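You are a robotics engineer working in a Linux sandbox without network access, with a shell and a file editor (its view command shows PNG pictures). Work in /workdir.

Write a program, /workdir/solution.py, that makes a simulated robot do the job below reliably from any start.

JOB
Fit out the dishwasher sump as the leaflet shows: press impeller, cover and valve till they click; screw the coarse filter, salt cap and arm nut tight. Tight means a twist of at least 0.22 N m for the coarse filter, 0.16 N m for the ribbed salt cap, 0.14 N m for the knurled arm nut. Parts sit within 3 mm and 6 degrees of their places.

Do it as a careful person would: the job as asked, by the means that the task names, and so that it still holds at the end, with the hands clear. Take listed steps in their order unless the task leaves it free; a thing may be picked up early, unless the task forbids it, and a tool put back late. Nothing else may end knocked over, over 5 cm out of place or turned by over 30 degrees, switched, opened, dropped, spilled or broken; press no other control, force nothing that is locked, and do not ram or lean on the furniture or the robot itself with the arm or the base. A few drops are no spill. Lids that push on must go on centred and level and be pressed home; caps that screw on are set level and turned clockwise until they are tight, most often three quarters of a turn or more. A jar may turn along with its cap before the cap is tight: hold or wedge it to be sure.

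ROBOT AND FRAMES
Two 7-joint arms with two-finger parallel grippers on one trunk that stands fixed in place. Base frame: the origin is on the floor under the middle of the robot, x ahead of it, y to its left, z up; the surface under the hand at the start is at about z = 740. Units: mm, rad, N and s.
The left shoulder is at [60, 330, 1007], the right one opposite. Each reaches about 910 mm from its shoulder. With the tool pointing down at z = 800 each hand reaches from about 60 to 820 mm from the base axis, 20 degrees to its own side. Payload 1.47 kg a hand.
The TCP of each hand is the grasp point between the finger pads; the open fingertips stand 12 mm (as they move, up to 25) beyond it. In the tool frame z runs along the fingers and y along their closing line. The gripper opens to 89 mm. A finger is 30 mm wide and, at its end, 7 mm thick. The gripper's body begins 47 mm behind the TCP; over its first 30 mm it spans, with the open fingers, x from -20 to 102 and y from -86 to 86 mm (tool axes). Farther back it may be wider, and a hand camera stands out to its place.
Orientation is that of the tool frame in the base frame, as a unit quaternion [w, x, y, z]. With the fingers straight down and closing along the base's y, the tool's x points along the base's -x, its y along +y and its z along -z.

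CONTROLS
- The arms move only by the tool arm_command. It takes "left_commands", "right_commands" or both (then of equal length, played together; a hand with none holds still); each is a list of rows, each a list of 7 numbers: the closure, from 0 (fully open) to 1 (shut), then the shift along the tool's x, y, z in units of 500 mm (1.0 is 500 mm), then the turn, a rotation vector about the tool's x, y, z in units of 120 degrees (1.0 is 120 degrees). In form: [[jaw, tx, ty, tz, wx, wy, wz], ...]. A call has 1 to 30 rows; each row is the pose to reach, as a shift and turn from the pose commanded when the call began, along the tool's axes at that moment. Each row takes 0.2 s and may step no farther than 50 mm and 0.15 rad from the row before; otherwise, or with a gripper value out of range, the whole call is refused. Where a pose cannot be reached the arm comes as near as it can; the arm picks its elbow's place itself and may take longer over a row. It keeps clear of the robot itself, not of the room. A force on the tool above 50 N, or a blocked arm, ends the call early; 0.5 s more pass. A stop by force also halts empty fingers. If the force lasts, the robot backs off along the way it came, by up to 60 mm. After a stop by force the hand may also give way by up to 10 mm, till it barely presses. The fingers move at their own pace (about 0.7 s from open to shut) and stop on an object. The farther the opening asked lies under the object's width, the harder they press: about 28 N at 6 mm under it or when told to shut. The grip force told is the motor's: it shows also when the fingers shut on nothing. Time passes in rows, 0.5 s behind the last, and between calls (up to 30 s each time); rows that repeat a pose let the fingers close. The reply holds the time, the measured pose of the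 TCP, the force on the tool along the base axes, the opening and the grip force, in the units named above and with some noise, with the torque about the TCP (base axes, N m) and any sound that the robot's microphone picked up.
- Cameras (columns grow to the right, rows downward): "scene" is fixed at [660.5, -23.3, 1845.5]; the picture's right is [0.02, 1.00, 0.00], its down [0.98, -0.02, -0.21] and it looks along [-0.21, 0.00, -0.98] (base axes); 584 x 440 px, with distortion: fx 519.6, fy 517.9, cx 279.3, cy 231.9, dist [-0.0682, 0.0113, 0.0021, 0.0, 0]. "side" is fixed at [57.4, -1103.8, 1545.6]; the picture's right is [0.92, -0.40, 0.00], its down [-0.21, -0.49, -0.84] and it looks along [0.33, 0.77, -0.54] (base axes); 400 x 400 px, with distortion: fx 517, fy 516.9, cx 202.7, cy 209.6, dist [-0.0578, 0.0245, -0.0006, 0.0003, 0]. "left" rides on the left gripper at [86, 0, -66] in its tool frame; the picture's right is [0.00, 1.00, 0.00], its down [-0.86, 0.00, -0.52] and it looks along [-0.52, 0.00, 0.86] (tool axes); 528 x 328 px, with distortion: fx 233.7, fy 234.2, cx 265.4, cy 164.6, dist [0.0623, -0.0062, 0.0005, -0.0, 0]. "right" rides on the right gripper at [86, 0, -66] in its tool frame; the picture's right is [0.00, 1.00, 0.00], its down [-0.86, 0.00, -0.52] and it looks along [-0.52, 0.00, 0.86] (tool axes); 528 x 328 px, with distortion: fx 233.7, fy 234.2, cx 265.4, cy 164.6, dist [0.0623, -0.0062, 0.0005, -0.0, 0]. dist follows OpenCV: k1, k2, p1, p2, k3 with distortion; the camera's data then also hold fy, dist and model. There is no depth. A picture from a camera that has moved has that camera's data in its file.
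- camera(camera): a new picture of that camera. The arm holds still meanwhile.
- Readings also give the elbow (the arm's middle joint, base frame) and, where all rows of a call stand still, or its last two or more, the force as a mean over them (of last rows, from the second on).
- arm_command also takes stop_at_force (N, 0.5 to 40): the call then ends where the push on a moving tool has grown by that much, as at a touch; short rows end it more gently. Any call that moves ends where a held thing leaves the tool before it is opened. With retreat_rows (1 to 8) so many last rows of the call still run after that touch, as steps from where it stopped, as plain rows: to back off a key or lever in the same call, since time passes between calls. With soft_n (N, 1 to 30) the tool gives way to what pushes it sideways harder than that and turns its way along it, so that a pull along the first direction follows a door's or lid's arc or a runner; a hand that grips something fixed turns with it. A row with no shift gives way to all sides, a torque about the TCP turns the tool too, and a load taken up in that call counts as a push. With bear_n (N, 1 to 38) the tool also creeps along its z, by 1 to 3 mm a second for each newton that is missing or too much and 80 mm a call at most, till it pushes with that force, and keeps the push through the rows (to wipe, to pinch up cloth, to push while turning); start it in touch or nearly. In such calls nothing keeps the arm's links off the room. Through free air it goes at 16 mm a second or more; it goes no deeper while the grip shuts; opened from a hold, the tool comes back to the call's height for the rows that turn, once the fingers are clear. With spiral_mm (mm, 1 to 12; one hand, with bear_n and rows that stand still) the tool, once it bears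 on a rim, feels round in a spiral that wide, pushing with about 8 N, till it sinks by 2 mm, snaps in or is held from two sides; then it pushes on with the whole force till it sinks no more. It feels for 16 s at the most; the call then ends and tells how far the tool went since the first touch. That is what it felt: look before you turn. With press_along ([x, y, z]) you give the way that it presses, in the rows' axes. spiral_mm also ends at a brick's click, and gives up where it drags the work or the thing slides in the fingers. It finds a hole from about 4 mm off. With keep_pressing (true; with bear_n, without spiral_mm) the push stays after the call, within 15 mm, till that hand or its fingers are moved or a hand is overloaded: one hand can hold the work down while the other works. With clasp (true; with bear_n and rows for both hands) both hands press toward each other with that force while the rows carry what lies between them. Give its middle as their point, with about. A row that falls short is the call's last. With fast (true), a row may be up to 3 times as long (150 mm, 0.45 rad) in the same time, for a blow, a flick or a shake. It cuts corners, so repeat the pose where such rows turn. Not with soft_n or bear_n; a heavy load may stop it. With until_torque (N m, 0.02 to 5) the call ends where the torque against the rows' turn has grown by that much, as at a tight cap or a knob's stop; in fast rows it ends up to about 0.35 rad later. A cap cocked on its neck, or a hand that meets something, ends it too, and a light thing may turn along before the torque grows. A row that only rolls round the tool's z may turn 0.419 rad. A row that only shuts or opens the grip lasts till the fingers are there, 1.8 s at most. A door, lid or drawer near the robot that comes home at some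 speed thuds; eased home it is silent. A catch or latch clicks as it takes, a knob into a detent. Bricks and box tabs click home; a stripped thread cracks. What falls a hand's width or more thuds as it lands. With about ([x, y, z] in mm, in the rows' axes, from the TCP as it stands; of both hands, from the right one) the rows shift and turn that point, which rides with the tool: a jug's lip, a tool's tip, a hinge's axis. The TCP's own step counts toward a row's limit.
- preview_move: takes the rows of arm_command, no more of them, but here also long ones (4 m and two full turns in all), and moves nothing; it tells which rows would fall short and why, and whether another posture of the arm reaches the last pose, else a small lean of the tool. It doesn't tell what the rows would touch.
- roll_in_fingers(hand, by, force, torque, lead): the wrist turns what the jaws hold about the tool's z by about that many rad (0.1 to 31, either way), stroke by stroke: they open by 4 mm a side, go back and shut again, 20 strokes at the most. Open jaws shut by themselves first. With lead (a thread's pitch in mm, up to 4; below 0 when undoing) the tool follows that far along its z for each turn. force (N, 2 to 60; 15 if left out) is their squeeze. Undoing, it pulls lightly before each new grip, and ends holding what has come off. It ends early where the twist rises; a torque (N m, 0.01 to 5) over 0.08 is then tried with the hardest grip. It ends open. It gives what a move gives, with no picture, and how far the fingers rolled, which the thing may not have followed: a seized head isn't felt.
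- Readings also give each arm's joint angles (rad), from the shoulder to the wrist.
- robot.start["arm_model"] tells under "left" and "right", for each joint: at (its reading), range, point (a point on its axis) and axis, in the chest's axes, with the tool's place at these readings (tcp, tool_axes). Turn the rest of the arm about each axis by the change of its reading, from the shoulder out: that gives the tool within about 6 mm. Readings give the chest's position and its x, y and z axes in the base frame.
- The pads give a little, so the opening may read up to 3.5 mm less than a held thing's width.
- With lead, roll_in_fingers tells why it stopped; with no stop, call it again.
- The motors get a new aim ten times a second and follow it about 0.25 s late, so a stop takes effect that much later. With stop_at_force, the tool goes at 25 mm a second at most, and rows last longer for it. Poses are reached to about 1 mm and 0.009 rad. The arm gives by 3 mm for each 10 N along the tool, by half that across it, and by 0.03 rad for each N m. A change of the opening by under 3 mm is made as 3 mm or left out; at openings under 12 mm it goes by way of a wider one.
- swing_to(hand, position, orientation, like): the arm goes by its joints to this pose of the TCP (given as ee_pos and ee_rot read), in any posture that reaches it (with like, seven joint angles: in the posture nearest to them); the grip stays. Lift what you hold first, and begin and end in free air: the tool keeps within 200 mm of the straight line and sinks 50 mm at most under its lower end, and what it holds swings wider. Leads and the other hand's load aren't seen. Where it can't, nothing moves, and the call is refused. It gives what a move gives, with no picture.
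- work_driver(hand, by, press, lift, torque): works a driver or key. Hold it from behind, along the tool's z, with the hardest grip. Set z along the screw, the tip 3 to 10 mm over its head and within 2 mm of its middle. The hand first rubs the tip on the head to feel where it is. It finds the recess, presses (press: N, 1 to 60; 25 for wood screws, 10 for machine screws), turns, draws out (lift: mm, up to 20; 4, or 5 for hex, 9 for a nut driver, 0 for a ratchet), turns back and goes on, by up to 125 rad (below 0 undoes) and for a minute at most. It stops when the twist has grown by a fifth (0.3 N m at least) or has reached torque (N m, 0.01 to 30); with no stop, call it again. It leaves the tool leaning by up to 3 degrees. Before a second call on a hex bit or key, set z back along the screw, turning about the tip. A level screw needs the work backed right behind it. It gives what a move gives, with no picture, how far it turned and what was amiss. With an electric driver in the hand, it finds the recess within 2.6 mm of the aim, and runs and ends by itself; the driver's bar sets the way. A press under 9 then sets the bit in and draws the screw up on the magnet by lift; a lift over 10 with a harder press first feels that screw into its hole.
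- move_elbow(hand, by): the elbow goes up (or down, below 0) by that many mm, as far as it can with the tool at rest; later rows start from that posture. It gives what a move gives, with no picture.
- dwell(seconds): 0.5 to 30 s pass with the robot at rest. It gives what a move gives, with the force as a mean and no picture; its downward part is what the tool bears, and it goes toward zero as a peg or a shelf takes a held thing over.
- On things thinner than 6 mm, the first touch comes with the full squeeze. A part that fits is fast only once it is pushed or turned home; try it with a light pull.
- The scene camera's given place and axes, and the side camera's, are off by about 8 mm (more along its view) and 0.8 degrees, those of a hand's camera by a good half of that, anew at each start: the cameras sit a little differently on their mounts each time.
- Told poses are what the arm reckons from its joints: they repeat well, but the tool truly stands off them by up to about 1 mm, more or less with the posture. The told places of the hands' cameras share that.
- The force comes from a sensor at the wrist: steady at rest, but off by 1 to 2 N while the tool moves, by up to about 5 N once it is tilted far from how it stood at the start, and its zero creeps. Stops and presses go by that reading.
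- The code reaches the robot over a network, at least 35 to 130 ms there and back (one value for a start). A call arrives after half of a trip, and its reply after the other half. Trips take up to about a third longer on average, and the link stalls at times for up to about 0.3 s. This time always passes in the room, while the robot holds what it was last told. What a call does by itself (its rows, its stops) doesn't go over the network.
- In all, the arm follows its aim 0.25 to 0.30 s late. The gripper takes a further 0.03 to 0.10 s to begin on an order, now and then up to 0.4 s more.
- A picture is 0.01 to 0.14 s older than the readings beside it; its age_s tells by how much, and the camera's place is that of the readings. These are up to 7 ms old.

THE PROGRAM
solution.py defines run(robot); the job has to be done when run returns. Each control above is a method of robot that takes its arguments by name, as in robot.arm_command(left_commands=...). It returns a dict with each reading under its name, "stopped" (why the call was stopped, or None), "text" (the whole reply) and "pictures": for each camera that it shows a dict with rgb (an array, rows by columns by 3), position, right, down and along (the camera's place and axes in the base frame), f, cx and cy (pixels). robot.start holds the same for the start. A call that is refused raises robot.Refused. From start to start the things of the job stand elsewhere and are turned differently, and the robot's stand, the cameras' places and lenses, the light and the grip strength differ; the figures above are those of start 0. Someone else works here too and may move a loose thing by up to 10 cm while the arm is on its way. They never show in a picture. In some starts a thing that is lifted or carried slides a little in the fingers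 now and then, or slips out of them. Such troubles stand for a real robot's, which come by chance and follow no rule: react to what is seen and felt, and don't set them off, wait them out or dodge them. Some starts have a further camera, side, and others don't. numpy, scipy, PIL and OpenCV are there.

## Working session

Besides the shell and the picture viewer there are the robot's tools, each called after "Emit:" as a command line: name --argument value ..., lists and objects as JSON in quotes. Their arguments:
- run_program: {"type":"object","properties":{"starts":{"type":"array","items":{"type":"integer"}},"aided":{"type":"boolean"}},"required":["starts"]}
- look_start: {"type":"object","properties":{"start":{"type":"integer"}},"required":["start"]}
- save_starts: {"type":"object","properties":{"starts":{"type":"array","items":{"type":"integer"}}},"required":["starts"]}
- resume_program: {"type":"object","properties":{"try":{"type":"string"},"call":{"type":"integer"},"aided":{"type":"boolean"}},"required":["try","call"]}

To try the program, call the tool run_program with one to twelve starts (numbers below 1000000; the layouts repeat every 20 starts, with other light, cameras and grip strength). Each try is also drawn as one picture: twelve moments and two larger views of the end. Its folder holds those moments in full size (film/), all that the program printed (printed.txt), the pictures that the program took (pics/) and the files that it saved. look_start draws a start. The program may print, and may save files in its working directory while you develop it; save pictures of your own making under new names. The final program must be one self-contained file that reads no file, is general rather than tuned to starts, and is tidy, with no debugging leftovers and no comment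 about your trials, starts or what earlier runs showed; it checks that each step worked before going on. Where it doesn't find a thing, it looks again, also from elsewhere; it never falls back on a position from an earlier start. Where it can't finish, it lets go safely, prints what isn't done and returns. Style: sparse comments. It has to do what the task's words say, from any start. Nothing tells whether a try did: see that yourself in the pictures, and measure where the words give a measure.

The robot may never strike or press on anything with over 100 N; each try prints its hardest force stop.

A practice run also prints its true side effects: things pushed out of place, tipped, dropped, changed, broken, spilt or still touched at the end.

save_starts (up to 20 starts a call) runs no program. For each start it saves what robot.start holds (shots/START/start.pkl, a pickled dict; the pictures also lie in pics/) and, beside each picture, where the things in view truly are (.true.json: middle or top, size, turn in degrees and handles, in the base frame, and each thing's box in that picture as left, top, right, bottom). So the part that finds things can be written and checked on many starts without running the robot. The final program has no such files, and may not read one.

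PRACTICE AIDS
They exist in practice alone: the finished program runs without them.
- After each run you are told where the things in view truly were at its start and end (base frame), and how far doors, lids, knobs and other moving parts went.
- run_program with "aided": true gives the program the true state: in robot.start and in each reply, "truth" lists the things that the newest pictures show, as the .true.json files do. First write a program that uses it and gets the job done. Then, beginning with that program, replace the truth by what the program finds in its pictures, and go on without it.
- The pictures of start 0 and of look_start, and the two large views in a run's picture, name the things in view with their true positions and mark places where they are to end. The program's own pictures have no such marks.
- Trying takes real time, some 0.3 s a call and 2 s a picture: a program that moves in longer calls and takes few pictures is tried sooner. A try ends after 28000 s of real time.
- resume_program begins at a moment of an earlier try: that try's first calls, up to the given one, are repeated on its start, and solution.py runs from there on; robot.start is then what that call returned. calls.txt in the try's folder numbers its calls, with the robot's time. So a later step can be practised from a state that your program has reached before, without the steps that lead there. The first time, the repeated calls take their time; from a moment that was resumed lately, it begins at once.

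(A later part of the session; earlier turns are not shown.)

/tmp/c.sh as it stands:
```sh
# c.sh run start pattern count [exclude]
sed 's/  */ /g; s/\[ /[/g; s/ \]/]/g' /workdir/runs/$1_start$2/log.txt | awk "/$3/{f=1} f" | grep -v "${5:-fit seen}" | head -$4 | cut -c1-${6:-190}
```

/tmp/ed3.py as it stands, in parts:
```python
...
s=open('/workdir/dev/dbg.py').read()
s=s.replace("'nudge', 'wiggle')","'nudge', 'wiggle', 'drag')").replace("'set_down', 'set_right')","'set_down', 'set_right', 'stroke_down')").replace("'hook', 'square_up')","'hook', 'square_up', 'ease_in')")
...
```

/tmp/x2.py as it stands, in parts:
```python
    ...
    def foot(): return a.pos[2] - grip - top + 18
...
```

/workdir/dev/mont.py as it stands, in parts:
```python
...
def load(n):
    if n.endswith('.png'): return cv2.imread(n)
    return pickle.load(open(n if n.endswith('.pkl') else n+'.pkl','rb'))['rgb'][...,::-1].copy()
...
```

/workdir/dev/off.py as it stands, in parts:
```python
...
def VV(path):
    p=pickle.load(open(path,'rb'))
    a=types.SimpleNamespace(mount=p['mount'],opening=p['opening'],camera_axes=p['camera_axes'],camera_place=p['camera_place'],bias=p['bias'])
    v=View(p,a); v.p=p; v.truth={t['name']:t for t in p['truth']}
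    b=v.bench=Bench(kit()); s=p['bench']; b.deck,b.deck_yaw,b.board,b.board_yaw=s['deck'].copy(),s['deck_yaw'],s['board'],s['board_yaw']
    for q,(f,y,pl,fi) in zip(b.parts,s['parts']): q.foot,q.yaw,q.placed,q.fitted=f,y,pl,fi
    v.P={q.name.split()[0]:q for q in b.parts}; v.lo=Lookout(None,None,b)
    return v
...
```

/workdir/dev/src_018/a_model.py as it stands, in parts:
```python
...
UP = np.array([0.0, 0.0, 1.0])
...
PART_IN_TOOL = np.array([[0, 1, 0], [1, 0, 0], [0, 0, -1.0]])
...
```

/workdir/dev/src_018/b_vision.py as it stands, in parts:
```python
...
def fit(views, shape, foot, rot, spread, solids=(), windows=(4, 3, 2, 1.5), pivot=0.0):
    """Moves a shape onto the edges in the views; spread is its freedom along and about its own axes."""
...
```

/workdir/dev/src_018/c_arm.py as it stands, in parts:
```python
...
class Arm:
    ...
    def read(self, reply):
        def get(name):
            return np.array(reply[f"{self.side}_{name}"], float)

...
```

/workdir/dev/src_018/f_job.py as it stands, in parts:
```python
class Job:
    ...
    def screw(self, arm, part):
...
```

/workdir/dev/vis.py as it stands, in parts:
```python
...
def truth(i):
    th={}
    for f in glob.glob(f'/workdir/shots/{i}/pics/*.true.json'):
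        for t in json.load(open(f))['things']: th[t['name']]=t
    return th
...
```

```bash
/tmp/c.sh 018 117 "> install check" 44 "fit seen\|in_place\|< let_go\|> let_go"; /tmp/c.sh 018 109 "> install check" 14 "in_place\|< let_go\|> let_go"
```

```text
 75 > install check valve@[-75.1 370.3 -48.1] 0
 79 look 009_check_valve TRUE [-75.7 370. -50.] 0.0 tilt 0
 79 < locate l [-74.8 370.5 51.4] yaw -0.76 F [-0.2 -0.1 0.2] Tz -0.01 w 36.0/0 check valve@[-75.5 371. -50.] 0 -> 
 84 < grip l [-75.4 370.9 -6.2] yaw -0.76 F [-0.2 -0.1 0.1] Tz -0.01 w 22.4/28 check valve@[-75.5 371. -50.] 0 -0.76 -> 
 90 look 010_check_valve TRUE [53.3 30. 23.] 0.0 tilt 1
 90 < follow_housing -> True deck [438.9 -115.1 812.] 0.2 true [438. -115.] 0.0
 90 < line_up l [53.3 31. 66.8] yaw -0.76 F [-0.4 -0.1 0.1] Tz -0.01 w 22.4/28 -> 0.00 hold [0.2 -0.1 40.1]
 95 < lower l [52.4 30.3 28.8] yaw -0.76 F [-1.8 0.9 4.1] Tz -0.01 w 22.4/27 837.05 5 -> 
 112 ! l [52.1 31.5 28.7] yaw -0.76 F [-11.6 -4.6 9.] Tz -0.01 w 22.4/28 ['the left tool went since the first touch: [-0.5, 0.9, -0.1]']
 116 look 011_check_valve TRUE [52.1 29.1 18.] 0.0 tilt 3
 116 < follow_housing -> True deck [439.5 -113.8 812.] 0.3 true [439. -114.] 0.0
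 116 < line_up l [51.6 28.4 62.1] yaw -0.76 F [0. 0. 0.] Tz 0.00 w 22.4/28 -> 0.00 hold [0.2 -0.1 40.1]
 121 < lower l [53.1 30.3 29.5] yaw -0.76 F [-2.5 0.1 4.3] Tz 0.00 w 22.4/28 837.05 5 -> 
 130 ! l [52. 31.3 29.3] yaw -0.76 F [-0.7 -0.8 0.7] Tz -0.01 w 22.4/28 ['the left tool went since the first touch: [-0.8, 1.2, -0.1]', 'stopped in row 3 (left hand): it sank and bears again
 133 look 012_check_valve TRUE [52.5 29.8 18.] 0.0 tilt 2
 133 < follow_housing -> True deck [439.7 -114. 812.] 0.4 true [439. -114.] 0.0
 133 < line_up l [52.2 30.1 62.7] yaw -0.76 F [0. -0.3 -0.1] Tz 0.00 w 22.4/28 -> 0.00 hold [0.2 -0.1 40.1]
 141 < lower l [52.6 30.2 29.3] yaw -0.76 F [-2.6 1.1 5.7] Tz 0.00 w 22.4/28 837.05 5 -> 
 158 ! l [51.2 32.7 28.9] yaw -0.75 F [-9. -11.6 7.9] Tz 0.02 w 22.4/28 ['the left tool went since the first touch: [-1.5, 2.2, -0.2]']
 160 X insert Trouble('the check valve does not go in')
 160 X install Trouble('the check valve does not go in')
 161 > set_down l [54. 37.9 41.1] yaw -0.74 F [-2.8 0.5 -1.] Tz 0.01 w 22.4/27 [363.2 256. 762.] 0.00
 169 < lower l [-75.7 369.8 -5.7] yaw -0.76 F [-1. -0.2 3.3] Tz 0.00 w 22.4/28 802.05 4 -> 
 172 < release l [-76.3 370.4 -5.8] yaw -0.76 F [0.1 -0.3 -0.1] Tz 0.00 w 32.5/0 -> 
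 172 < set_down l [-76.3 370.4 -5.8] yaw -0.76 F [0.1 -0.3 -0.1] Tz 0.00 w 32.5/0 [363.2 256. 762.] 0.00 -> 
 172 > install check valve@[-76.6 370. -50.] -134
 172 > hunt check valve@[-76.6 370. -50.] -134 [363.4 256.4 806.2]
 178 look 013_check_valve TRUE [-77.7 370. -50.] 1.0 tilt 0
 184 look 014_check_valve TRUE [-77.7 370. -50.] 1.0 tilt 0
 184 < poses [,] check valve [363.4 256.4 806.2] -> [seen [-76.8 370.5 -48.9] score 0.79 (1.00 0.79 0.75) tilt 0.4 yaw 159.6, seen [-77. 370.6 -49.] score 0.78 (1.00 0.78 0.74) tilt 0.7 yaw 
 191 look 015_check_valve TRUE [-77.7 370. -50.] 1.0 tilt 0
 191 < locate l [-77.5 371. 50.7] yaw -1.54 F [0. -0.3 -0.1] Tz 0.00 w 36.4/0 check valve@[-76.7 371.1 -50.] 0 -> 
 191 < hunt check valve@[-76.7 371.1 -50.] 0 [363.4 256.4 806.2] -> 
 193 look 016_check_valve TRUE [-77.7 370. -50.] 1.0 tilt 0
 193 < locate l [-76.7 371.2 48.3] yaw -1.55 F [0.1 -0.3 -0.1] Tz 0.00 w 36.4/0 check valve@[-76.5 371.5 -50.] 0 -> 
 200 < grip l [-76.3 371.4 -5.9] yaw -1.55 F [-0.2 -0.1 0.1] Tz 0.00 w 22.8/28 check valve@[-76.5 371.5 -50.] 0 -1.54 -> 
 206 look 017_check_valve TRUE [52.3 30. 22.] 1.0 tilt 0
 206 < follow_housing -> False deck [439.7 -114. 812.] 0.4 true [442. -108.] 2.0
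 206 X line_up Trouble('the housing is not to be seen')
 206 X insert Trouble('the housing is not to be seen')
 206 X install Trouble('the housing is not to be seen')
 208 > set_down l [52.8 30.5 66.] yaw -1.55 F [-0.1 -0.3 -0.3] Tz 0.00 w 22.8/28 [363.3 257.5 762.] 0.00
 215 < lower l [-75.9 370.8 -6.] yaw -1.55 F [-0.9 -0.1 3.2] Tz 0.00 w 22.8/28 806.06 4 -> 
 218 < release l [-75.9 370.9 -5.9] yaw -1.54 F [0. -0.4 0.] Tz -0.01 w 32.5/0 -> 
 63 > install check valve@[-74.9 370. -47.4] 0
 67 look 009_check_valve TRUE [-75.8 369.5 -50.] 0.0 tilt 0
 67 fit seen [-75.5 369.1 -50.] score 0.62 (1.00 0.62 0.98) tilt 0.0 yaw 0.0
 67 < locate l [-74.3 370. 50.6] yaw 1.38 F [0. 0.1 -0.3] Tz 0.01 w 35.9/0 check valve@[-75.5 369.1 -50.] 0 -> 
 74 not holding l [-75.2 368.9 -6.3] yaw 1.38 F [-0.4 0.1 -0.3] Tz 0.02 w 0.0/23
 75 X grip Trouble('the fingers missed the check valve')
 75 X install Trouble('the fingers missed the check valve')
 75 > install check valve@[-75.5 369.1 -50.] 0
 75 > hunt check valve@[-75.5 369.1 -50.] 0 [413.3 354.5 762.]
 78 look 010_check_valve TRUE [-121.8 313.5 -50.] -8.0 tilt 0
 84 look 011_check_valve TRUE [-121.8 313.5 -50.] -8.0 tilt 0
 84 < poses [,] check valve [413.3 354.5 762.] -> [seen [-121.7 313.4 -48.7] score 0.85 (0.76 0.85 0.82) tilt 1.8 yaw 50.0, seen [-121.8 313.4 -48.7] score 0.84 (0.74 0.84 0.82) tilt 2.0 yaw
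 90 look 012_check_valve TRUE [-121.8 313.5 -50.] -8.0 tilt 0
 90 fit seen [-121.9 314. -50.] score 0.59 (0.34 0.86 0.75) tilt 0.0 yaw 0.0
```

```bash
cd /workdir/runs
for s in 114 115 118 119; do grep -B1 -A2 "roll_in" 018_start$s/calls.txt | head -4 | tr '\n' ';'; echo; grep -A7 -m1 "broke" 018_start$s/log.txt | sed 's/  */ /g; s/\[ /[/g; s/ \]/]/g' | cut -c1-160 | tail -4; done; for s in 108 112; do grep -B1 -A1 "roll_in" 018_start$s/calls.txt | tr '\n' ';'; echo; done; grep -h "rolled\|roll" 018_start108/log.txt | cut -c1-420; grep -c "since the first touch" 018_start*/log.txt 015_start*/log.txt | tr '\n' ' '
```

```text
212 389.4 s arm_command;213 401.0 s roll_in_fingers;214 402.5 s arm_command;215 403.4 s arm_command;
 376 > install ribbed salt cap@[-45.1 -92.4 5.] -178
 376 > hunt ribbed salt cap@[-45.1 -92.4 5.] -178 [491.2 -56.2 845.4]
 379 look 025_ribbed_salt_cap TRUE [-45.2 -92.2 5.] 13.0 tilt 0
 379 < follow_housing -> True deck [535.9 35.1 812.] 0.4 true [538. 35.] 0.0
229 422.0 s arm_command;230 433.4 s roll_in_fingers;231 435.2 s arm_command;232 436.2 s arm_command;
 406 > install ribbed salt cap@[-45.6 -92.2 5.] -179
 406 > hunt ribbed salt cap@[-45.6 -92.2 5.] -179 [491.9 -207.2 845.8]
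 409 look 026_ribbed_salt_cap TRUE [-46.2 -92.5 5.] 4.0 tilt 0
 409 < follow_housing -> True deck [536.8 -114.6 812.] -0.1 true [537. -115.] 0.0
222 412.6 s arm_command;223 424.7 s roll_in_fingers;224 426.3 s arm_command;225 427.3 s arm_command;
 399 > install ribbed salt cap@[-46. -92. 5.] -189
 399 > hunt ribbed salt cap@[-46. -92. 5.] -189 [441.9 -57.2 847.]
 402 look 025_ribbed_salt_cap TRUE [-47.4 -91.6 5.] 9.0 tilt 0
 402 < follow_housing -> True deck [488.3 34.3 812.] -0.2 true [488. 35.] 0.0
212 396.1 s arm_command;213 407.4 s roll_in_fingers;214 409.0 s arm_command;215 409.9 s arm_command;
 385 > install ribbed salt cap@[-46.6 -91.7 5.] -190
 385 > hunt ribbed salt cap@[-46.6 -91.7 5.] -190 [442.7 -56.7 846.9]
 388 look 025_ribbed_salt_cap TRUE [-45.9 -93.3 5.] 1.0 tilt 0
 388 < follow_housing -> True deck [488.5 35.5 812.] 0.2 true [488. 35.] 0.0
205 322.7 s arm_command;206 380.2 s roll_in_fingers;207 381.9 s arm_command;--;324 567.2 s arm_command;325 632.2 s roll_in_fingers;326 694.3 s roll_in_fingers;327 719.2 s roll_in_fingers;328 720.8 s arm_command;
192 321.3 s arm_command;193 380.6 s roll_in_fingers;194 382.2 s arm_command;--;311 572.8 s arm_command;312 637.8 s roll_in_fingers;313 699.7 s roll_in_fingers;314 723.8 s roll_in_fingers;315 724.9 s arm_command;
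 380    ! r [-46.1 -92.8  34.3] yaw -0.71 F [-0.5  0.3 -0.3] Tz 0.01 w 67.2/0 ['fingers rolled: 12.374', 'strokes: 6', 'stopped: the twist at the wrist rose to the torque asked for']
 632    ! r [ 12.3 -29.6  94.1] yaw -2.34 F [ 0.2  0.2 -0.4] Tz 0.00 w 44.7/0 ['fingers rolled: 19.548', 'strokes: 7']
 694    ! r [ 11.7 -30.2  92.4] yaw -2.36 F [ 0.   0.1 -0.6] Tz 0.00 w 44.7/0 ['fingers rolled: 15.708', 'strokes: 6']
 719    ! r [ 11.5 -30.1  92.1] yaw -0.75 F [ 0.4  0.3 -0.6] Tz 0.00 w 44.7/0 ['fingers rolled: 2.321', 'strokes: 3', 'stopped: the twist at the wrist rose to the torque asked for']
018_start108/log.txt:1 018_start109/log.txt:4 018_start110/log.txt:0 018_start111/log.txt:3 018_start112/log.txt:1 018_start113/log.txt:2 018_start114/log.txt:2 018_start115/log.txt:3 018_start116/log.txt:2 018_start117/log.txt:5 018_start118/log.txt:3 018_start119/log.txt:2 015_start60/log.txt:1 015_start61/log.txt:3 015_start63/log.txt:0 015_start65/log.txt:2 015_start66/log.txt:4 015_start67/log.txt:0 015_start68/log.txt:1 015_start70/log.txt:4 015_start72/log.txt:1 015_start75/log.txt:3 
```

```bash
cd /workdir/dev; cat > /tmp/t16.py <<'EOF'
exec(open('/workdir/dev/off.py').read())
import collections
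R=collections.defaultdict(list)
for f in sorted(glob.glob('/workdir/runs/01[58]_start*/0*.pkl')):
    p=pickle.load(open(f,'rb'))
    if not p['load']: continue
    v=VV(f); part=[q for q in v.bench.parts if q.name==p['load']][0]; t=v.truth.get(part.name)
    if t is None or t['tilt']>4: continue
    hold=p['hold']; rot,foot=v.tool_rot@PART_IN_TOOL, v.tool_pos+v.tool_rot@hold
    spin=part.shape.spin/2
    tight,*slid=(fit([v],part.shape,foot+s*UP,rot,(1,2 if part.offset else 0,3,0,0,spin),(),(6,4,3,2,1.5)) for s in (0,-6,5))
    tight=max([tight]+[s for s in slid if s.support>tight.support+0.1],key=lambda s:s.support)
    tz=t['centre'][2]-part.height/2
    R[part.name].append((tight.foot[2]-tz,tz-foot[2],tight.support))
for k,r in R.items():
    r=np.array(r); big=np.abs(r[:,1]-np.median(r[:,1]))>1.6
    print('%-16s n%d est-true %.1f sd %.1f max %.1f | nominal off %.1f | sup min %.2f med %.2f | slid:'%(k,len(r),np.median(r[:,0]),r[:,0].std(),np.abs(r[:,0]-np.median(r[:,0])).max(),np.median(r[:,1]),r[:,2].min(),np.median(r[:,2])),' '.join('%.1f/%.1f'%(a+b,b) for a,b,_ in r[big]))
EOF
python3 /tmp/t16.py
```

```text
check valve      n27 est-true 0.9 sd 1.1 max 2.9 | nominal off -0.1 | sup min 0.28 med 0.44 | slid: -1.3/-3.3 -1.6/-3.7
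pump impeller    n22 est-true -0.3 sd 0.7 max 1.4 | nominal off -0.0 | sup min 0.36 med 0.60 | slid: 
micro filter     n22 est-true 0.6 sd 1.1 max 3.2 | nominal off -0.1 | sup min 0.45 med 0.69 | slid: 
pump cover       n22 est-true 0.0 sd 0.7 max 1.3 | nominal off 0.1 | sup min 0.45 med 0.68 | slid: 
seal ring        n22 est-true 0.2 sd 0.3 max 0.9 | nominal off 0.2 | sup min 0.67 med 0.75 | slid: 
flat filter      n44 est-true 0.0 sd 0.8 max 2.4 | nominal off -0.2 | sup min 0.37 med 0.52 | slid: 0.2/1.8 0.4/2.8
ribbed salt cap  n22 est-true 0.2 sd 0.8 max 1.8 | nominal off 0.0 | sup min 0.36 med 0.57 | slid: 5.6/4.9
coarse filter    n23 est-true -0.2 sd 0.9 max 2.9 | nominal off 0.1 | sup min 0.46 med 0.63 | slid: -7.0/-6.2 -5.6/-6.5 -2.6/-2.0
bearing ring     n21 est-true 0.3 sd 0.9 max 2.5 | nominal off 0.1 | sup min 0.46 med 0.62 | slid: 
short spray arm  n20 est-true 0.1 sd 0.5 max 1.4 | nominal off 0.0 | sup min 0.55 med 0.76 | slid: -2.0/-2.4 -4.8/-5.0
thrust washer    n20 est-true 0.3 sd 0.9 max 1.7 | nominal off 0.0 | sup min 0.51 med 0.61 | slid: 
knurled arm nut  n17 est-true 0.4 sd 0.7 max 1.7 | nominal off 0.1 | sup min 0.41 med 0.53 | slid: 2.3/2.5
```

```bash
cd /workdir/dev; wc -l src/*.py dbg.py; cat src/a_model.py
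```

```text
  212 src/a_model.py
  256 src/b_vision.py
  217 src/c_arm.py
  121 src/d_bench.py
  247 src/e_lookout.py
  315 src/f_job.py
  105 dbg.py
 1473 total
"""Fits out the dishwasher sump in the order of the leaflet. Units: mm, rad, N, N m."""
from contextlib import suppress
from dataclasses import dataclass
from itertools import product

import cv2
import numpy as np
from scipy.ndimage import gaussian_filter1d
from scipy.spatial.transform import Rotation

UP = np.array([0.0, 0.0, 1.0])
LEVEL = np.eye(3)
TABLE = 740.0
BOARD_HALF = np.array([160.0, 430.0])
BOARD_THICK = 22.0
DECK_HALF = np.array([85.0, 130.0])
DECK_HEIGHT = 50.0
CHAMFER = 0.6
LUGS = 48.0
WRIST_SWING = 2.45
PART_IN_TOOL = np.array([[0, 1, 0], [1, 0, 0], [0, 0, -1.0]])

# Places on the housing, from the middle of its deck.
PORT, WELL, SUMP, NECK, TOWER = (53, 30), (51, 90), (-33, 64), (-46, -92), (12, -30)

# Red over green, green over blue, log brightness over the board's; then their spreads.
COLOURS = {
    "red": ((0.40, 0.05, 0.3), (0.15, 0.08, 1.0)),
    "orange": ((0.30, 0.17, 0.1), (0.13, 0.09, 1.0)),
    "yellow": ((0.08, 0.22, 0.4), (0.07, 0.10, 1.0)),
    "green": ((-0.11, 0.025, 0.0), (0.055, 0.035, 0.9)),
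    "cream": ((0.03, 0.06, 1.0), (0.04, 0.03, 0.6)),
    "white": ((0.02, 0.03, 0.9), (0.04, 0.04, 0.7)),
    "grey": ((0.01, 0.02, 0.2), (0.04, 0.04, 0.6)),
    "steel": ((0.01, 0.02, 0.6), (0.06, 0.06, 1.5)),
    "black": ((0.03, 0.05, -0.9), (0.07, 0.08, 0.9)),
}


class Trouble(Exception):
    """A step went wrong in a way that another attempt may mend."""


def rot_z(angle):
    c, s = np.cos(angle), np.sin(angle)
    return np.array([[c, -s, 0], [s, c, 0], [0, 0, 1.0]])


def rotvec(matrix):
    return Rotation.from_matrix(matrix).as_rotvec()


def turned(vector):
    return cv2.Rodrigues(np.asarray(vector, float))[0]


def wrap(angle, period=2 * np.pi):
    return (angle + period / 2) % period - period / 2


def heading(rot):
    return np.arctan2(rot[1, 0], rot[0, 0])


def flat(vector):
    return np.linalg.norm(np.asarray(vector)[..., :2], axis=-1)


def tool(yaw, lean=0.0):
    """Fingers down with the camera toward yaw; lean tips the fingers toward the camera."""
    return rot_z(yaw) @ turned([0, -lean, 0]) @ np.diag([1.0, -1.0, -1.0])


def fingertip(opening):
    """How far the fingertips stand beyond the TCP."""
    return np.sqrt(55 ** 2 - (opening / 2 - 9) ** 2) - 30


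def finger_points(opening, side):
    tip, inner = fingertip(opening), opening / 2
    profile = [(inner, tip), (inner + 7, tip), (inner + 13, tip - 25), (inner + 22, tip - 38),
               (inner + 42, -47), (inner, -47)]
    return np.array([(x, side * y, z) for y, z in profile for x in (-15, 0, 15)])


def hand_points(opening):
    """Points on the outside of the gripper and its camera, in the tool frame."""
    body = [(x, y, -47) for x in (-20, 20) for y in (-50, -25, 0, 25, 50)]
    body += [(x, y, z) for x in (50, 76, 102) for y in (-25, 0, 25) for z in (-47, -95)]
    body += [(x, y, -150) for x, y in ((-85, 0), (0, 60), (0, -60))]
    return np.vstack([finger_points(opening, 1), finger_points(opening, -1), body])


def ring(radius, height, wall=0, middle=(0, 0)):
    """Edge points as (point, tangent, normal); with a normal, only shown where that wall is seen."""
    angle = np.linspace(0, 2 * np.pi, 4 * int(4 + radius / 4), endpoint=False)
    out = np.c_[np.cos(angle), np.sin(angle), 0 * angle]
    return np.stack([np.r_[middle, height] + radius * out, np.cross(UP, out), wall * out], axis=1)


def stroke(start, end, height, spacing=7):
    start, end = np.r_[start, height], np.r_[end, height]
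    length = flat(end - start)
    count = int(length / spacing) + 1
    return np.array([(start + (end - start) * (k + 0.5) / count, (end - start) / length, np.zeros(3))
                     for k in range(count)])


def rectangle(half, height, middle=(0, 0), spacing=7):
    corners = np.array([(1, 1), (-1, 1), (-1, -1), (1, -1), (1, 1)]) * half + middle
    return np.vstack([stroke(a, b, height, spacing) for a, b in zip(corners, corners[1:])])


class Shape:
    """How a thing looks: its edges, a ring of points in its colour, the turn that repeats it,
    and the prisms (half sizes, bottom, top) with which it hides its own edges."""

    def __init__(self, edges, colour, patch, period=0.0, bulk=()):
        self.edges, self.colour, self.period, self.bulk = np.vstack(edges), colour, period, bulk
        self.patch = ring(*patch)[::2, 0]
        self.size = flat(self.edges[:, 0]).max()
        self.spin = 0.1 if period else 0.0


def disc(radius, height, colour, hole=0.0):
    edges = [ring(radius, height - CHAMFER), ring(radius, 0, 1)]
    if hole:
        edges.append(ring(hole, height - CHAMFER))
    if height < hole:
        edges.append(ring(hole, 0, -1))
    return Shape(edges, colour, ((radius + hole) / 2, height))


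HOUSING = Shape([rectangle(DECK_HALF, 0), rectangle((45.4, 61.7), 4, SUMP, 12),
                 rectangle((42.7, 59), 4, SUMP, 12), ring(29.5, 0, 0, SUMP), ring(8.7, 0, 0, PORT),
                 ring(22, 8, 0, WELL), ring(18, 8, 0, WELL), ring(21.5, 18, 0, NECK), ring(17, 18, 0, NECK),
                 ring(15, 34, 0, TOWER), ring(7, 59, 0, TOWER)], "steel", (55, 0), 2 * np.pi)


@dataclass(eq=False)
class Part:
    name: str
    shape: Shape
    half: tuple           # half sizes in plan; one number for a round part
    height: float
    width: float          # across the grip, which lies along the part's x
    grip: float           # fingertips over the part's foot
    place: tuple
    entry: float          # foot over the deck where it first meets the housing
    rest: float           # the same where it rests before it is pressed or screwed
    seat: float           # the same when fitted
    fit: str = "lay"      # or "press" or "screw"
    torque: float = 0.0
    pitch: float = 0.0
    offset: float = 0.0   # of the grip from the middle, for a part taken by its wall
    stand: float = 0.0    # height of its rests on the board
    foot: np.ndarray = None
    yaw: float = 0.0
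    home: tuple = None          # foot and yaw at which it was last taken from the board
    lost_at: np.ndarray = None  # where to look for it after a mishap
    placed: bool = False
    fitted: bool = False

    @property
    def depth(self):
        """How far its foot hangs under the TCP."""
        return self.grip + fingertip(self.width)

    @property
    def key(self):
        """The direction in which the fingers must close, if there is one."""
        return self.yaw if self.shape.period else None

    @property
    def footprint(self):
        """Points that cover it in plan."""
        hx, hy = self.half[0], self.half[-1]
        points = np.array([(x, y, 0) for x in np.linspace(-hx, hx, 2 * int(hx / 12) + 3)
                           for y in np.linspace(-hy, hy, 2 * int(hy / 12) + 3)])
        return points if len(self.half) == 2 else points / np.maximum(flat(points) / hx, 1)[:, None]

    def solid(self, foot, yaw):
        return foot + self.height * UP, yaw, self.half, foot[2]


def kit():
    """The parts in the order of the leaflet."""
    valve = Shape([ring(10.9, 28.3), ring(11.5, 15, 1), ring(8.3, 0, 1)], "red", (6, 28.7))
    impeller = Shape([ring(16.1, 0.8), ring(5.9, 23.7)], "white", (3, 24), bulk=[((6,), 0, 24)])
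    micro = Shape([ring(28.6, 45.6), ring(25.6, 45.6), ring(28.6, 0, 1)], "steel", (27, 46))
    plate = Shape([rectangle((42, 58), 3), ring(33.5, 12), ring(29.3, 12)]
                  + [rectangle((11.6, 2.6), 21.6, (0, y), 2.5) for y in (-LUGS, LUGS)], "steel", (31.4, 12), np.pi)
    coarse = Shape([ring(33, 38.8), ring(21.2, 39.1), ring(23.2, 0.5, 1)]
                   + [stroke((x, -25), (x, 25), 55.3, 4) for x in (-4.2, 4.2)], "green", (27, 40), np.pi,
                   [((3.5, 28), 40, 56), ((31,), 37, 40)])
    spray = Shape([stroke((21.2 * x, 15 * y), (9.2 * x, 115 * y), 13.3) for x in (-1, 1) for y in (-1, 1)]
                  + [stroke((-6, y), (6, y), 13.3, 2.5) for y in (-125, 125)] + [ring(7.8, 14)], "grey", (18, 14), np.pi)
    return [
        Part("check valve", valve, (11.5,), 28.7, 22.4, 19, PORT, 0, -15, -16, "press"),
        Part("pump impeller", impeller, (16,), 24, 12, 15.5, WELL, 8, -6, -7, "press"),
        Part("micro filter", micro, (28.6,), 46, 57, 38, SUMP, 0, -34, -34),
        Part("pump cover", disc(25.9, 22, "cream"), (26,), 22, 51.2, 8, WELL, 17, 1, 0, "press"),
        Part("seal ring", disc(28.2, 4, "orange", 22.5), (28,), 4, 11.6, 0.8, NECK, 18, 16.4, 0, offset=22.2),
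        Part("flat filter", plate, (42, 58), 22, 66.8, 4.5, SUMP, 12, 0, 0, stand=8),
        Part("ribbed salt cap", disc(27.2, 19, "grey"), (27,), 19, 54, 6, NECK, 18, 11, 5, "screw", 0.16, 3),
        Part("coarse filter", coarse, (33,), 56, 10, 42.5, SUMP, 12, -21.5, -23.3, "screw", 0.22),
        Part("bearing ring", disc(16.15, 7, "white", 7.4), (16,), 7, 32, 1, TOWER, 73, 34, 34),
        Part("short spray arm", spray, (21, 125), 14, 42, 2.5, TOWER, 73, 41, 41),
        Part("thrust washer", disc(13, 4, "yellow", 7.5), (13,), 4, 26, 0.6, TOWER, 73, 55, 55),
        Part("knurled arm nut", disc(14.7, 18, "black"), (14.6,), 18, 29.8, 5, TOWER, 73, 67, 60,
             "screw", 0.14, 1.5),
    ]
```

```bash
cd /workdir/dev; cat src/f_job.py
```

```text
class Job:
    def __init__(self, robot):
        self.robot = robot
        self.arms = [Arm(robot, "left"), Arm(robot, "right")]
        self.bench = Bench(kit())
        self.lookout = Lookout(robot, self.arms, self.bench)

    def attempt(self, tries, step, *args):
        for _ in range(tries):
            try:
                step(*args)
                return True
            except (Trouble, self.robot.Refused) as trouble:
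                print(f"{trouble}.")
                self.let_go()
        return False

    def let_go(self):
        """Empties the hands safely."""
        for arm in self.arms:
            part = arm.load
            if part is None:
                continue
            arm.read(self.robot.dwell(seconds=0.5))
            if arm.opening > 2 and not part.placed:
                with suppress(Trouble, self.robot.Refused):
                    self.put_back(arm)
            arm.load, part.lost_at = None, arm.pos
            arm.jaws(part.width + 10)

    def install(self, part):
        askew = None if part.lost_at is None else self.lookout.hunt(part, part.lost_at)
        try:
            if askew:
                self.set_right(part, askew)
            arm = self.hand_for(part)
            if not part.placed:
                self.take(arm, part)
                self.insert(arm, part)
            {"press": self.press, "screw": self.screw, "lay": self.lay}[part.fit](arm, part)
        except (Trouble, self.robot.Refused):
            part.lost_at = part.foot
            raise
        part.fitted, part.lost_at = True, None

    def hand_for(self, part):
        """The arm that is to fit the part; if need be the other one first passes it along the board."""
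        bench = self.bench
        ends = [part.foot + (part.height + 45) * UP, bench.on_deck(part.place, part.entry + part.depth + 22)]
        able = [arm for arm in self.arms if all(bench.reaches(arm, end) for end in ends)]
        if able:
            return min(able, key=lambda arm: max(flat(end - arm.shoulder) for end in ends))
        giver, taker = (min(self.arms, key=lambda arm: flat(end - arm.shoulder)) for end in ends)
        if giver is not taker:
            self.take(giver, part)
            self.set_down(giver, bench.free_spot(self.arms, part.foot, part), bench.board_yaw)
        return taker

    def take(self, arm, part):
        self.lookout.locate(arm, part)
        self.grip(arm, part, self.bench.best_yaw(arm, part.foot, part, part.key)[1])

    def grip(self, arm, part, yaw, tilt=LEVEL, along=0.0):
        rot, level = tilt @ tool(yaw), tilt is LEVEL
        offset = part.offset if rot[2, 1] < 0.01 else -part.offset
        pos = part.foot + along * (tilt @ rot_z(part.yaw))[:, 1] - rot @ [0, offset, part.depth]
        above = pos - (part.height - part.grip + 6) * rot[:, 2]
        arm.open_for(part)
        if abs(yaw - arm.yaw) > 0.15 or flat(pos - arm.pos) > 30:
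            self.lookout.go(arm, np.r_[above[:2], max(arm.pos[2], above[2] + 10)], yaw)
        arm.reach_down(above, rot, 0.8)
        arm.reach_down(pos, rot, 0.5, 1.5 if level else 4)
        arm.jaws(0)
        if not arm.holds(part, 2 if level else 5 + abs(along) / 4):
            arm.jaws(part.width + 14)
            raise Trouble(f"the fingers missed the {part.name}")
        arm.load, arm.hold = part, arm.rot.T @ (part.foot - arm.pos)
        arm.hold[1] = offset
        if level and -3 < part.foot[2] - self.bench.floor < part.stand + 3:
            part.home = part.foot, part.yaw

    def set_right(self, part, seen):
        """Takes a part that lies askew, with the hand leaning to match, and lays it on the board."""
        bench, arm = self.bench, min(self.arms, key=lambda a: flat(part.foot - a.shoulder))
        if part.offset and flat(part.foot - bench.on_deck(part.place)) < 6:
            return self.stroke_down(arm, part, seen.downhill)
        tilt = turned(rot_z(seen.downhill) @ [0, seen.tilt, 0])
        key = part.key if part.shape.period else seen.downhill + (0 if part.offset else np.pi / 2)
        grips = [(*bench.best_yaw(arm, part.foot + along * seen.rot[:, 1], part, key, tilt), along)
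                 for along in (0, -25, 25, -50, 50) if abs(along) <= max(part.half[-1] - 70, 0)]
        _, yaw, along = max(grips, key=lambda g: min(g[0], 2))
        self.grip(arm, part, yaw, tilt, along)
        if not arm.line(arm.pos + 30 * UP, stop_at_force=15):
            arm.load = None
            arm.jaws(part.width + 14)
            raise Trouble(f"the {part.name} does not come free")
        self.put_back(arm)

    def stroke_down(self, arm, part, downhill):
        """Strokes the high side of a ring that hangs on its neck outward and down."""
        bench, outward, arm.jaw = self.bench, -rot_z(downhill)[:, 0], 1.0
        spot = bench.on_deck(part.place, part.entry + part.height) + 26 * outward
        self.lookout.go(arm, spot + (fingertip(0) + 12) * UP, bench.best_yaw(arm, spot, key=downhill)[1])
        arm.lower(spot[2] + fingertip(0), 3)
        arm.drag(5.5 * outward, 3)
        arm.lower(bench.deck[2] + part.height + fingertip(0), 4)
        arm.rise(30)
        part.foot, part.placed = bench.on_deck(part.place, part.seat), True

    def put_back(self, arm):
        bench, part = self.bench, arm.load
        if part.home and bench.reaches(arm, part.home[0] + 130 * UP):
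            self.set_down(arm, *part.home)
        else:
            self.set_down(arm, bench.free_spot([arm], arm.pos, part), bench.board_yaw)

    def set_down(self, arm, spot, key):
        part = arm.load
        yaw = self.bench.best_yaw(arm, spot, part, key if part.shape.period else None)[1]
        pos = spot - tool(yaw) @ arm.hold
        self.lookout.go(arm, pos + 14 * UP, yaw)
        arm.lower(pos[2], 4)
        arm.release()
        part.foot, part.yaw = spot, yaw - np.pi / 2

    def insert(self, arm, part):
        """Brings the held part to rest in its place."""
        bench, arm.heard = self.bench, ""
        seat = bench.on_deck(part.place, part.rest)
        keyed = part.shape.period and part.fit == "lay"
        if part.fit == "screw" and not part.pitch:
            yaw = arm.bearing(seat) + WRIST_SWING
        else:
            yaw = bench.best_yaw(arm, seat, part, bench.deck_yaw if keyed else None)[1]

        def over_place(level):
            return bench.on_deck(part.place, level) - tool(yaw) @ arm.hold

        for _ in range(3):
            self.lookout.go(arm, over_place(part.entry + 22), yaw)
            skew = self.lookout.line_up(arm)
            if keyed:
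                yaw += wrap(bench.deck_yaw + np.pi / 2 - skew - yaw, np.pi)
            if not arm.holds(part):
                raise Trouble(f"the {part.name} has slipped out")
            if flat(over_place(0) - arm.pos) > 8:
                continue
            goal = over_place(part.rest)[2]
            if part.offset:
                self.hook(arm, part, yaw)
            elif part.stand:
                self.ease_in(arm, over_place(part.entry + 3), tool(yaw), goal)
            else:
                arm.settle(over_place(part.entry + 3), tool(yaw))
                arm.lower(goal, 5)
                if arm.pos[2] > goal + 2.5 and not keyed:
                    arm.bear(8, 3, spiral_mm=4)
            if part.offset or arm.pos[2] < goal + 3.2:
                part.foot, part.yaw, part.placed = bench.on_deck(part.place, part.seat), yaw - np.pi / 2, True
                return
            arm.rise(12)
        raise Trouble(f"the {part.name} does not go in")

    def hook(self, arm, part, yaw):
        """Hangs the ring's free side behind the neck and draws it snug, so that all of it drops clear."""
        rot, away = tool(yaw) @ turned([0.12, 0, 0]), tool(yaw)[:, 1]
        pos = self.bench.on_deck(part.place, part.entry) + 2.5 * away - rot @ arm.hold
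        arm.settle(pos + 7 * UP, rot, 1.5)
        unloaded = arm.force
        arm.settle(pos - 0.5 * UP, rot)
        for way, force, steps in ((-away, 2, 9), (-UP, 3, 5), (-away, 3, 3), (-UP, 3, 2)):
            arm.nudge(way, force, steps, unloaded)
        arm.load = None
        arm.jaws(part.width + 8)

    def ease_in(self, arm, pos, rot, goal):
        """Feels the flat filter over the micro filter, led by the torque, then wiggles it into its rim."""
        pos = pos - rot_z(arm.bearing(pos)) @ [0.5, 0, 0]
        for _ in range(6):
            arm.settle(pos, rot)
            pos, force, torque = arm.pos, arm.force, arm.torque
            arm.lower(goal, 4)
            if arm.pos[2] < goal + 6.5:
                break
            force, torque = arm.force - force, arm.torque - torque
            lever = np.cross(UP, 1000 * torque - np.cross(rot @ arm.hold, force)) / max(force[2], 2)
            pos = np.r_[pos[:2] + lever[:2] / max(flat(lever), 10), arm.pos[2] + 2.5]
            arm.line(pos + 2 * UP, rot)
        for size in (1.2, 1.8, 2.4):
            if arm.pos[2] < goal + 6.5:
                arm.wiggle(size, 6)
            if arm.pos[2] < goal + 0.3:
                return

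    def feel(self, arm, part, aside=(0, 0)):
        """Sets the shut fingertips on the placed part; returns how far it stands over its seat."""
        if arm.load:
            arm.release()
        top = self.bench.on_deck(np.add(part.place, aside), part.seat + part.height)
        pos, yaw = top + fingertip(0) * UP, self.bench.best_yaw(arm, top)[1]
        if flat(pos - arm.pos) < 10:
            arm.rise(max(pos[2] + 12 - arm.pos[2], 0))
        else:
            self.lookout.go(arm, pos + 30 * UP, yaw)
        arm.jaws(0)
        arm.settle(pos + 9 * UP, tool(yaw), 1)
        arm.lower(pos[2])
        return arm.pos[2] - pos[2]

    def press(self, arm, part):
        if abs(self.feel(arm, part) - 1) < 3:
            for force in (15, 22, 30, 38):
                if "snap" not in arm.heard:
                    arm.bear(force, 5)
            if "snap" not in arm.heard:
                arm.line(arm.pos - 2.5 * UP)
        arm.rise(20)
        if "snap" not in arm.heard:
            raise Trouble(f"the {part.name} did not click")

    def screw(self, arm, part):
        if arm.load and abs(arm.hold[2] - part.depth) > 2.5:
            arm.release()
        if arm.load is None:
            self.take(arm, part)
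        torque, snug = 1.5 * part.torque, False
        for _ in range(5 if part.pitch else 0):
            arm.read(self.robot.roll_in_fingers(hand=arm.side, by=31, force=25, torque=torque, lead=part.pitch))
            arm.load, snug = None, bool(arm.reply["stopped"])
            arm.open_for(part)
            if snug:
                break
        for _ in range(7):
            if arm.yaw - arm.bearing(arm.pos) < 0.7 - WRIST_SWING:
                self.wind_back(arm, part)
            arm.jaws(0)
            arm.load, before = part, arm.yaw
            room = before - arm.bearing(arm.pos) + WRIST_SWING
            stopped = arm.twist(0.5, torque, 0.04) if snug else arm.twist(room, torque, 0.09)
            tight, snug = snug and stopped and before - arm.yaw < 0.2, stopped
            arm.release()
            if tight:
                break
        else:
            raise Trouble(f"the {part.name} does not get tight")
        part.yaw = arm.yaw - np.pi / 2
        proud = self.feel(arm, part)
        arm.rise(20)
        if abs(proud) > 2.5:
            raise Trouble(f"the {part.name} is tight but not down")

    def wind_back(self, arm, part):
        """Takes the open hand half a turn back over the part."""
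        pos, yaw = arm.pos, arm.yaw + np.pi
        arm.rise(part.height - part.grip + 8)
        arm.line(arm.pos, tool(yaw - np.pi / 2))
        arm.line(arm.pos, tool(yaw))
        arm.reach_down(pos, tool(yaw))

    def lay(self, arm, part):
        if arm.load:
            arm.release()
        if part.stand:
            proud = [self.feel(arm, part, (0, y)) for y in (-LUGS, LUGS)]
            arm.rise(20)
            if np.abs(proud).max() > 2:
                raise Trouble(f"the {part.name} is not down in its rim")
            return
        yaw = arm.yaw
        for turn in (0, -1.2 * np.sign(yaw - arm.bearing(part.foot))):
            view = self.lookout.look_from(arm, part.foot + (part.height + 70) * UP, yaw + turn)
            self.lookout.follow_housing(view)
            if self.lookout.sits(view, part):
                return
        raise Trouble(f"the {part.name} does not sit right")

    def square_up(self, part):
        """Turns the spray arm back along the housing if fitting the nut has swung it."""
        bench, lookout = self.bench, self.lookout
        arm = self.hand_for(part)
        for _ in range(3):
            yaw = bench.best_yaw(arm, part.foot, part, bench.deck_yaw)[1]
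            arm.open_for(part)
            view = lookout.look_from(arm, part.foot + 130 * UP, yaw)
            lookout.follow_housing(view)
            seen = lookout.in_place(view, part, part.seat)
            if seen.score < 0.4:
                break
            part.yaw, skew = seen.yaw, wrap(seen.yaw - bench.deck_yaw, np.pi)
            if abs(skew) < 0.045:
                return
            self.grip(arm, part, bench.best_yaw(arm, part.foot, part, part.yaw)[1])
            arm.line(arm.pos, tool(arm.yaw - skew))
            arm.release()
        raise Trouble(f"the {part.name} does not lie along the housing")

    def do(self):
        """Returns what is left undone."""
        parts = self.bench.parts
        if self.attempt(3, self.lookout.survey):
            for part in parts:
                if not self.attempt(6, self.install, part):
                    break
            else:
                spray = next(part for part in parts if part.name == "short spray arm")
                spray.fitted = self.attempt(2, self.square_up, spray)
        if self.bench.board is not None:
            for arm in self.arms:
                self.attempt(2, self.lookout.park, arm)
        return [part.name for part in parts if not part.fitted]


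def run(robot):
    undone = Job(robot).do()
    print(f"Not fitted: {', '.join(undone)}." if undone else "The sump is fitted out.")
```

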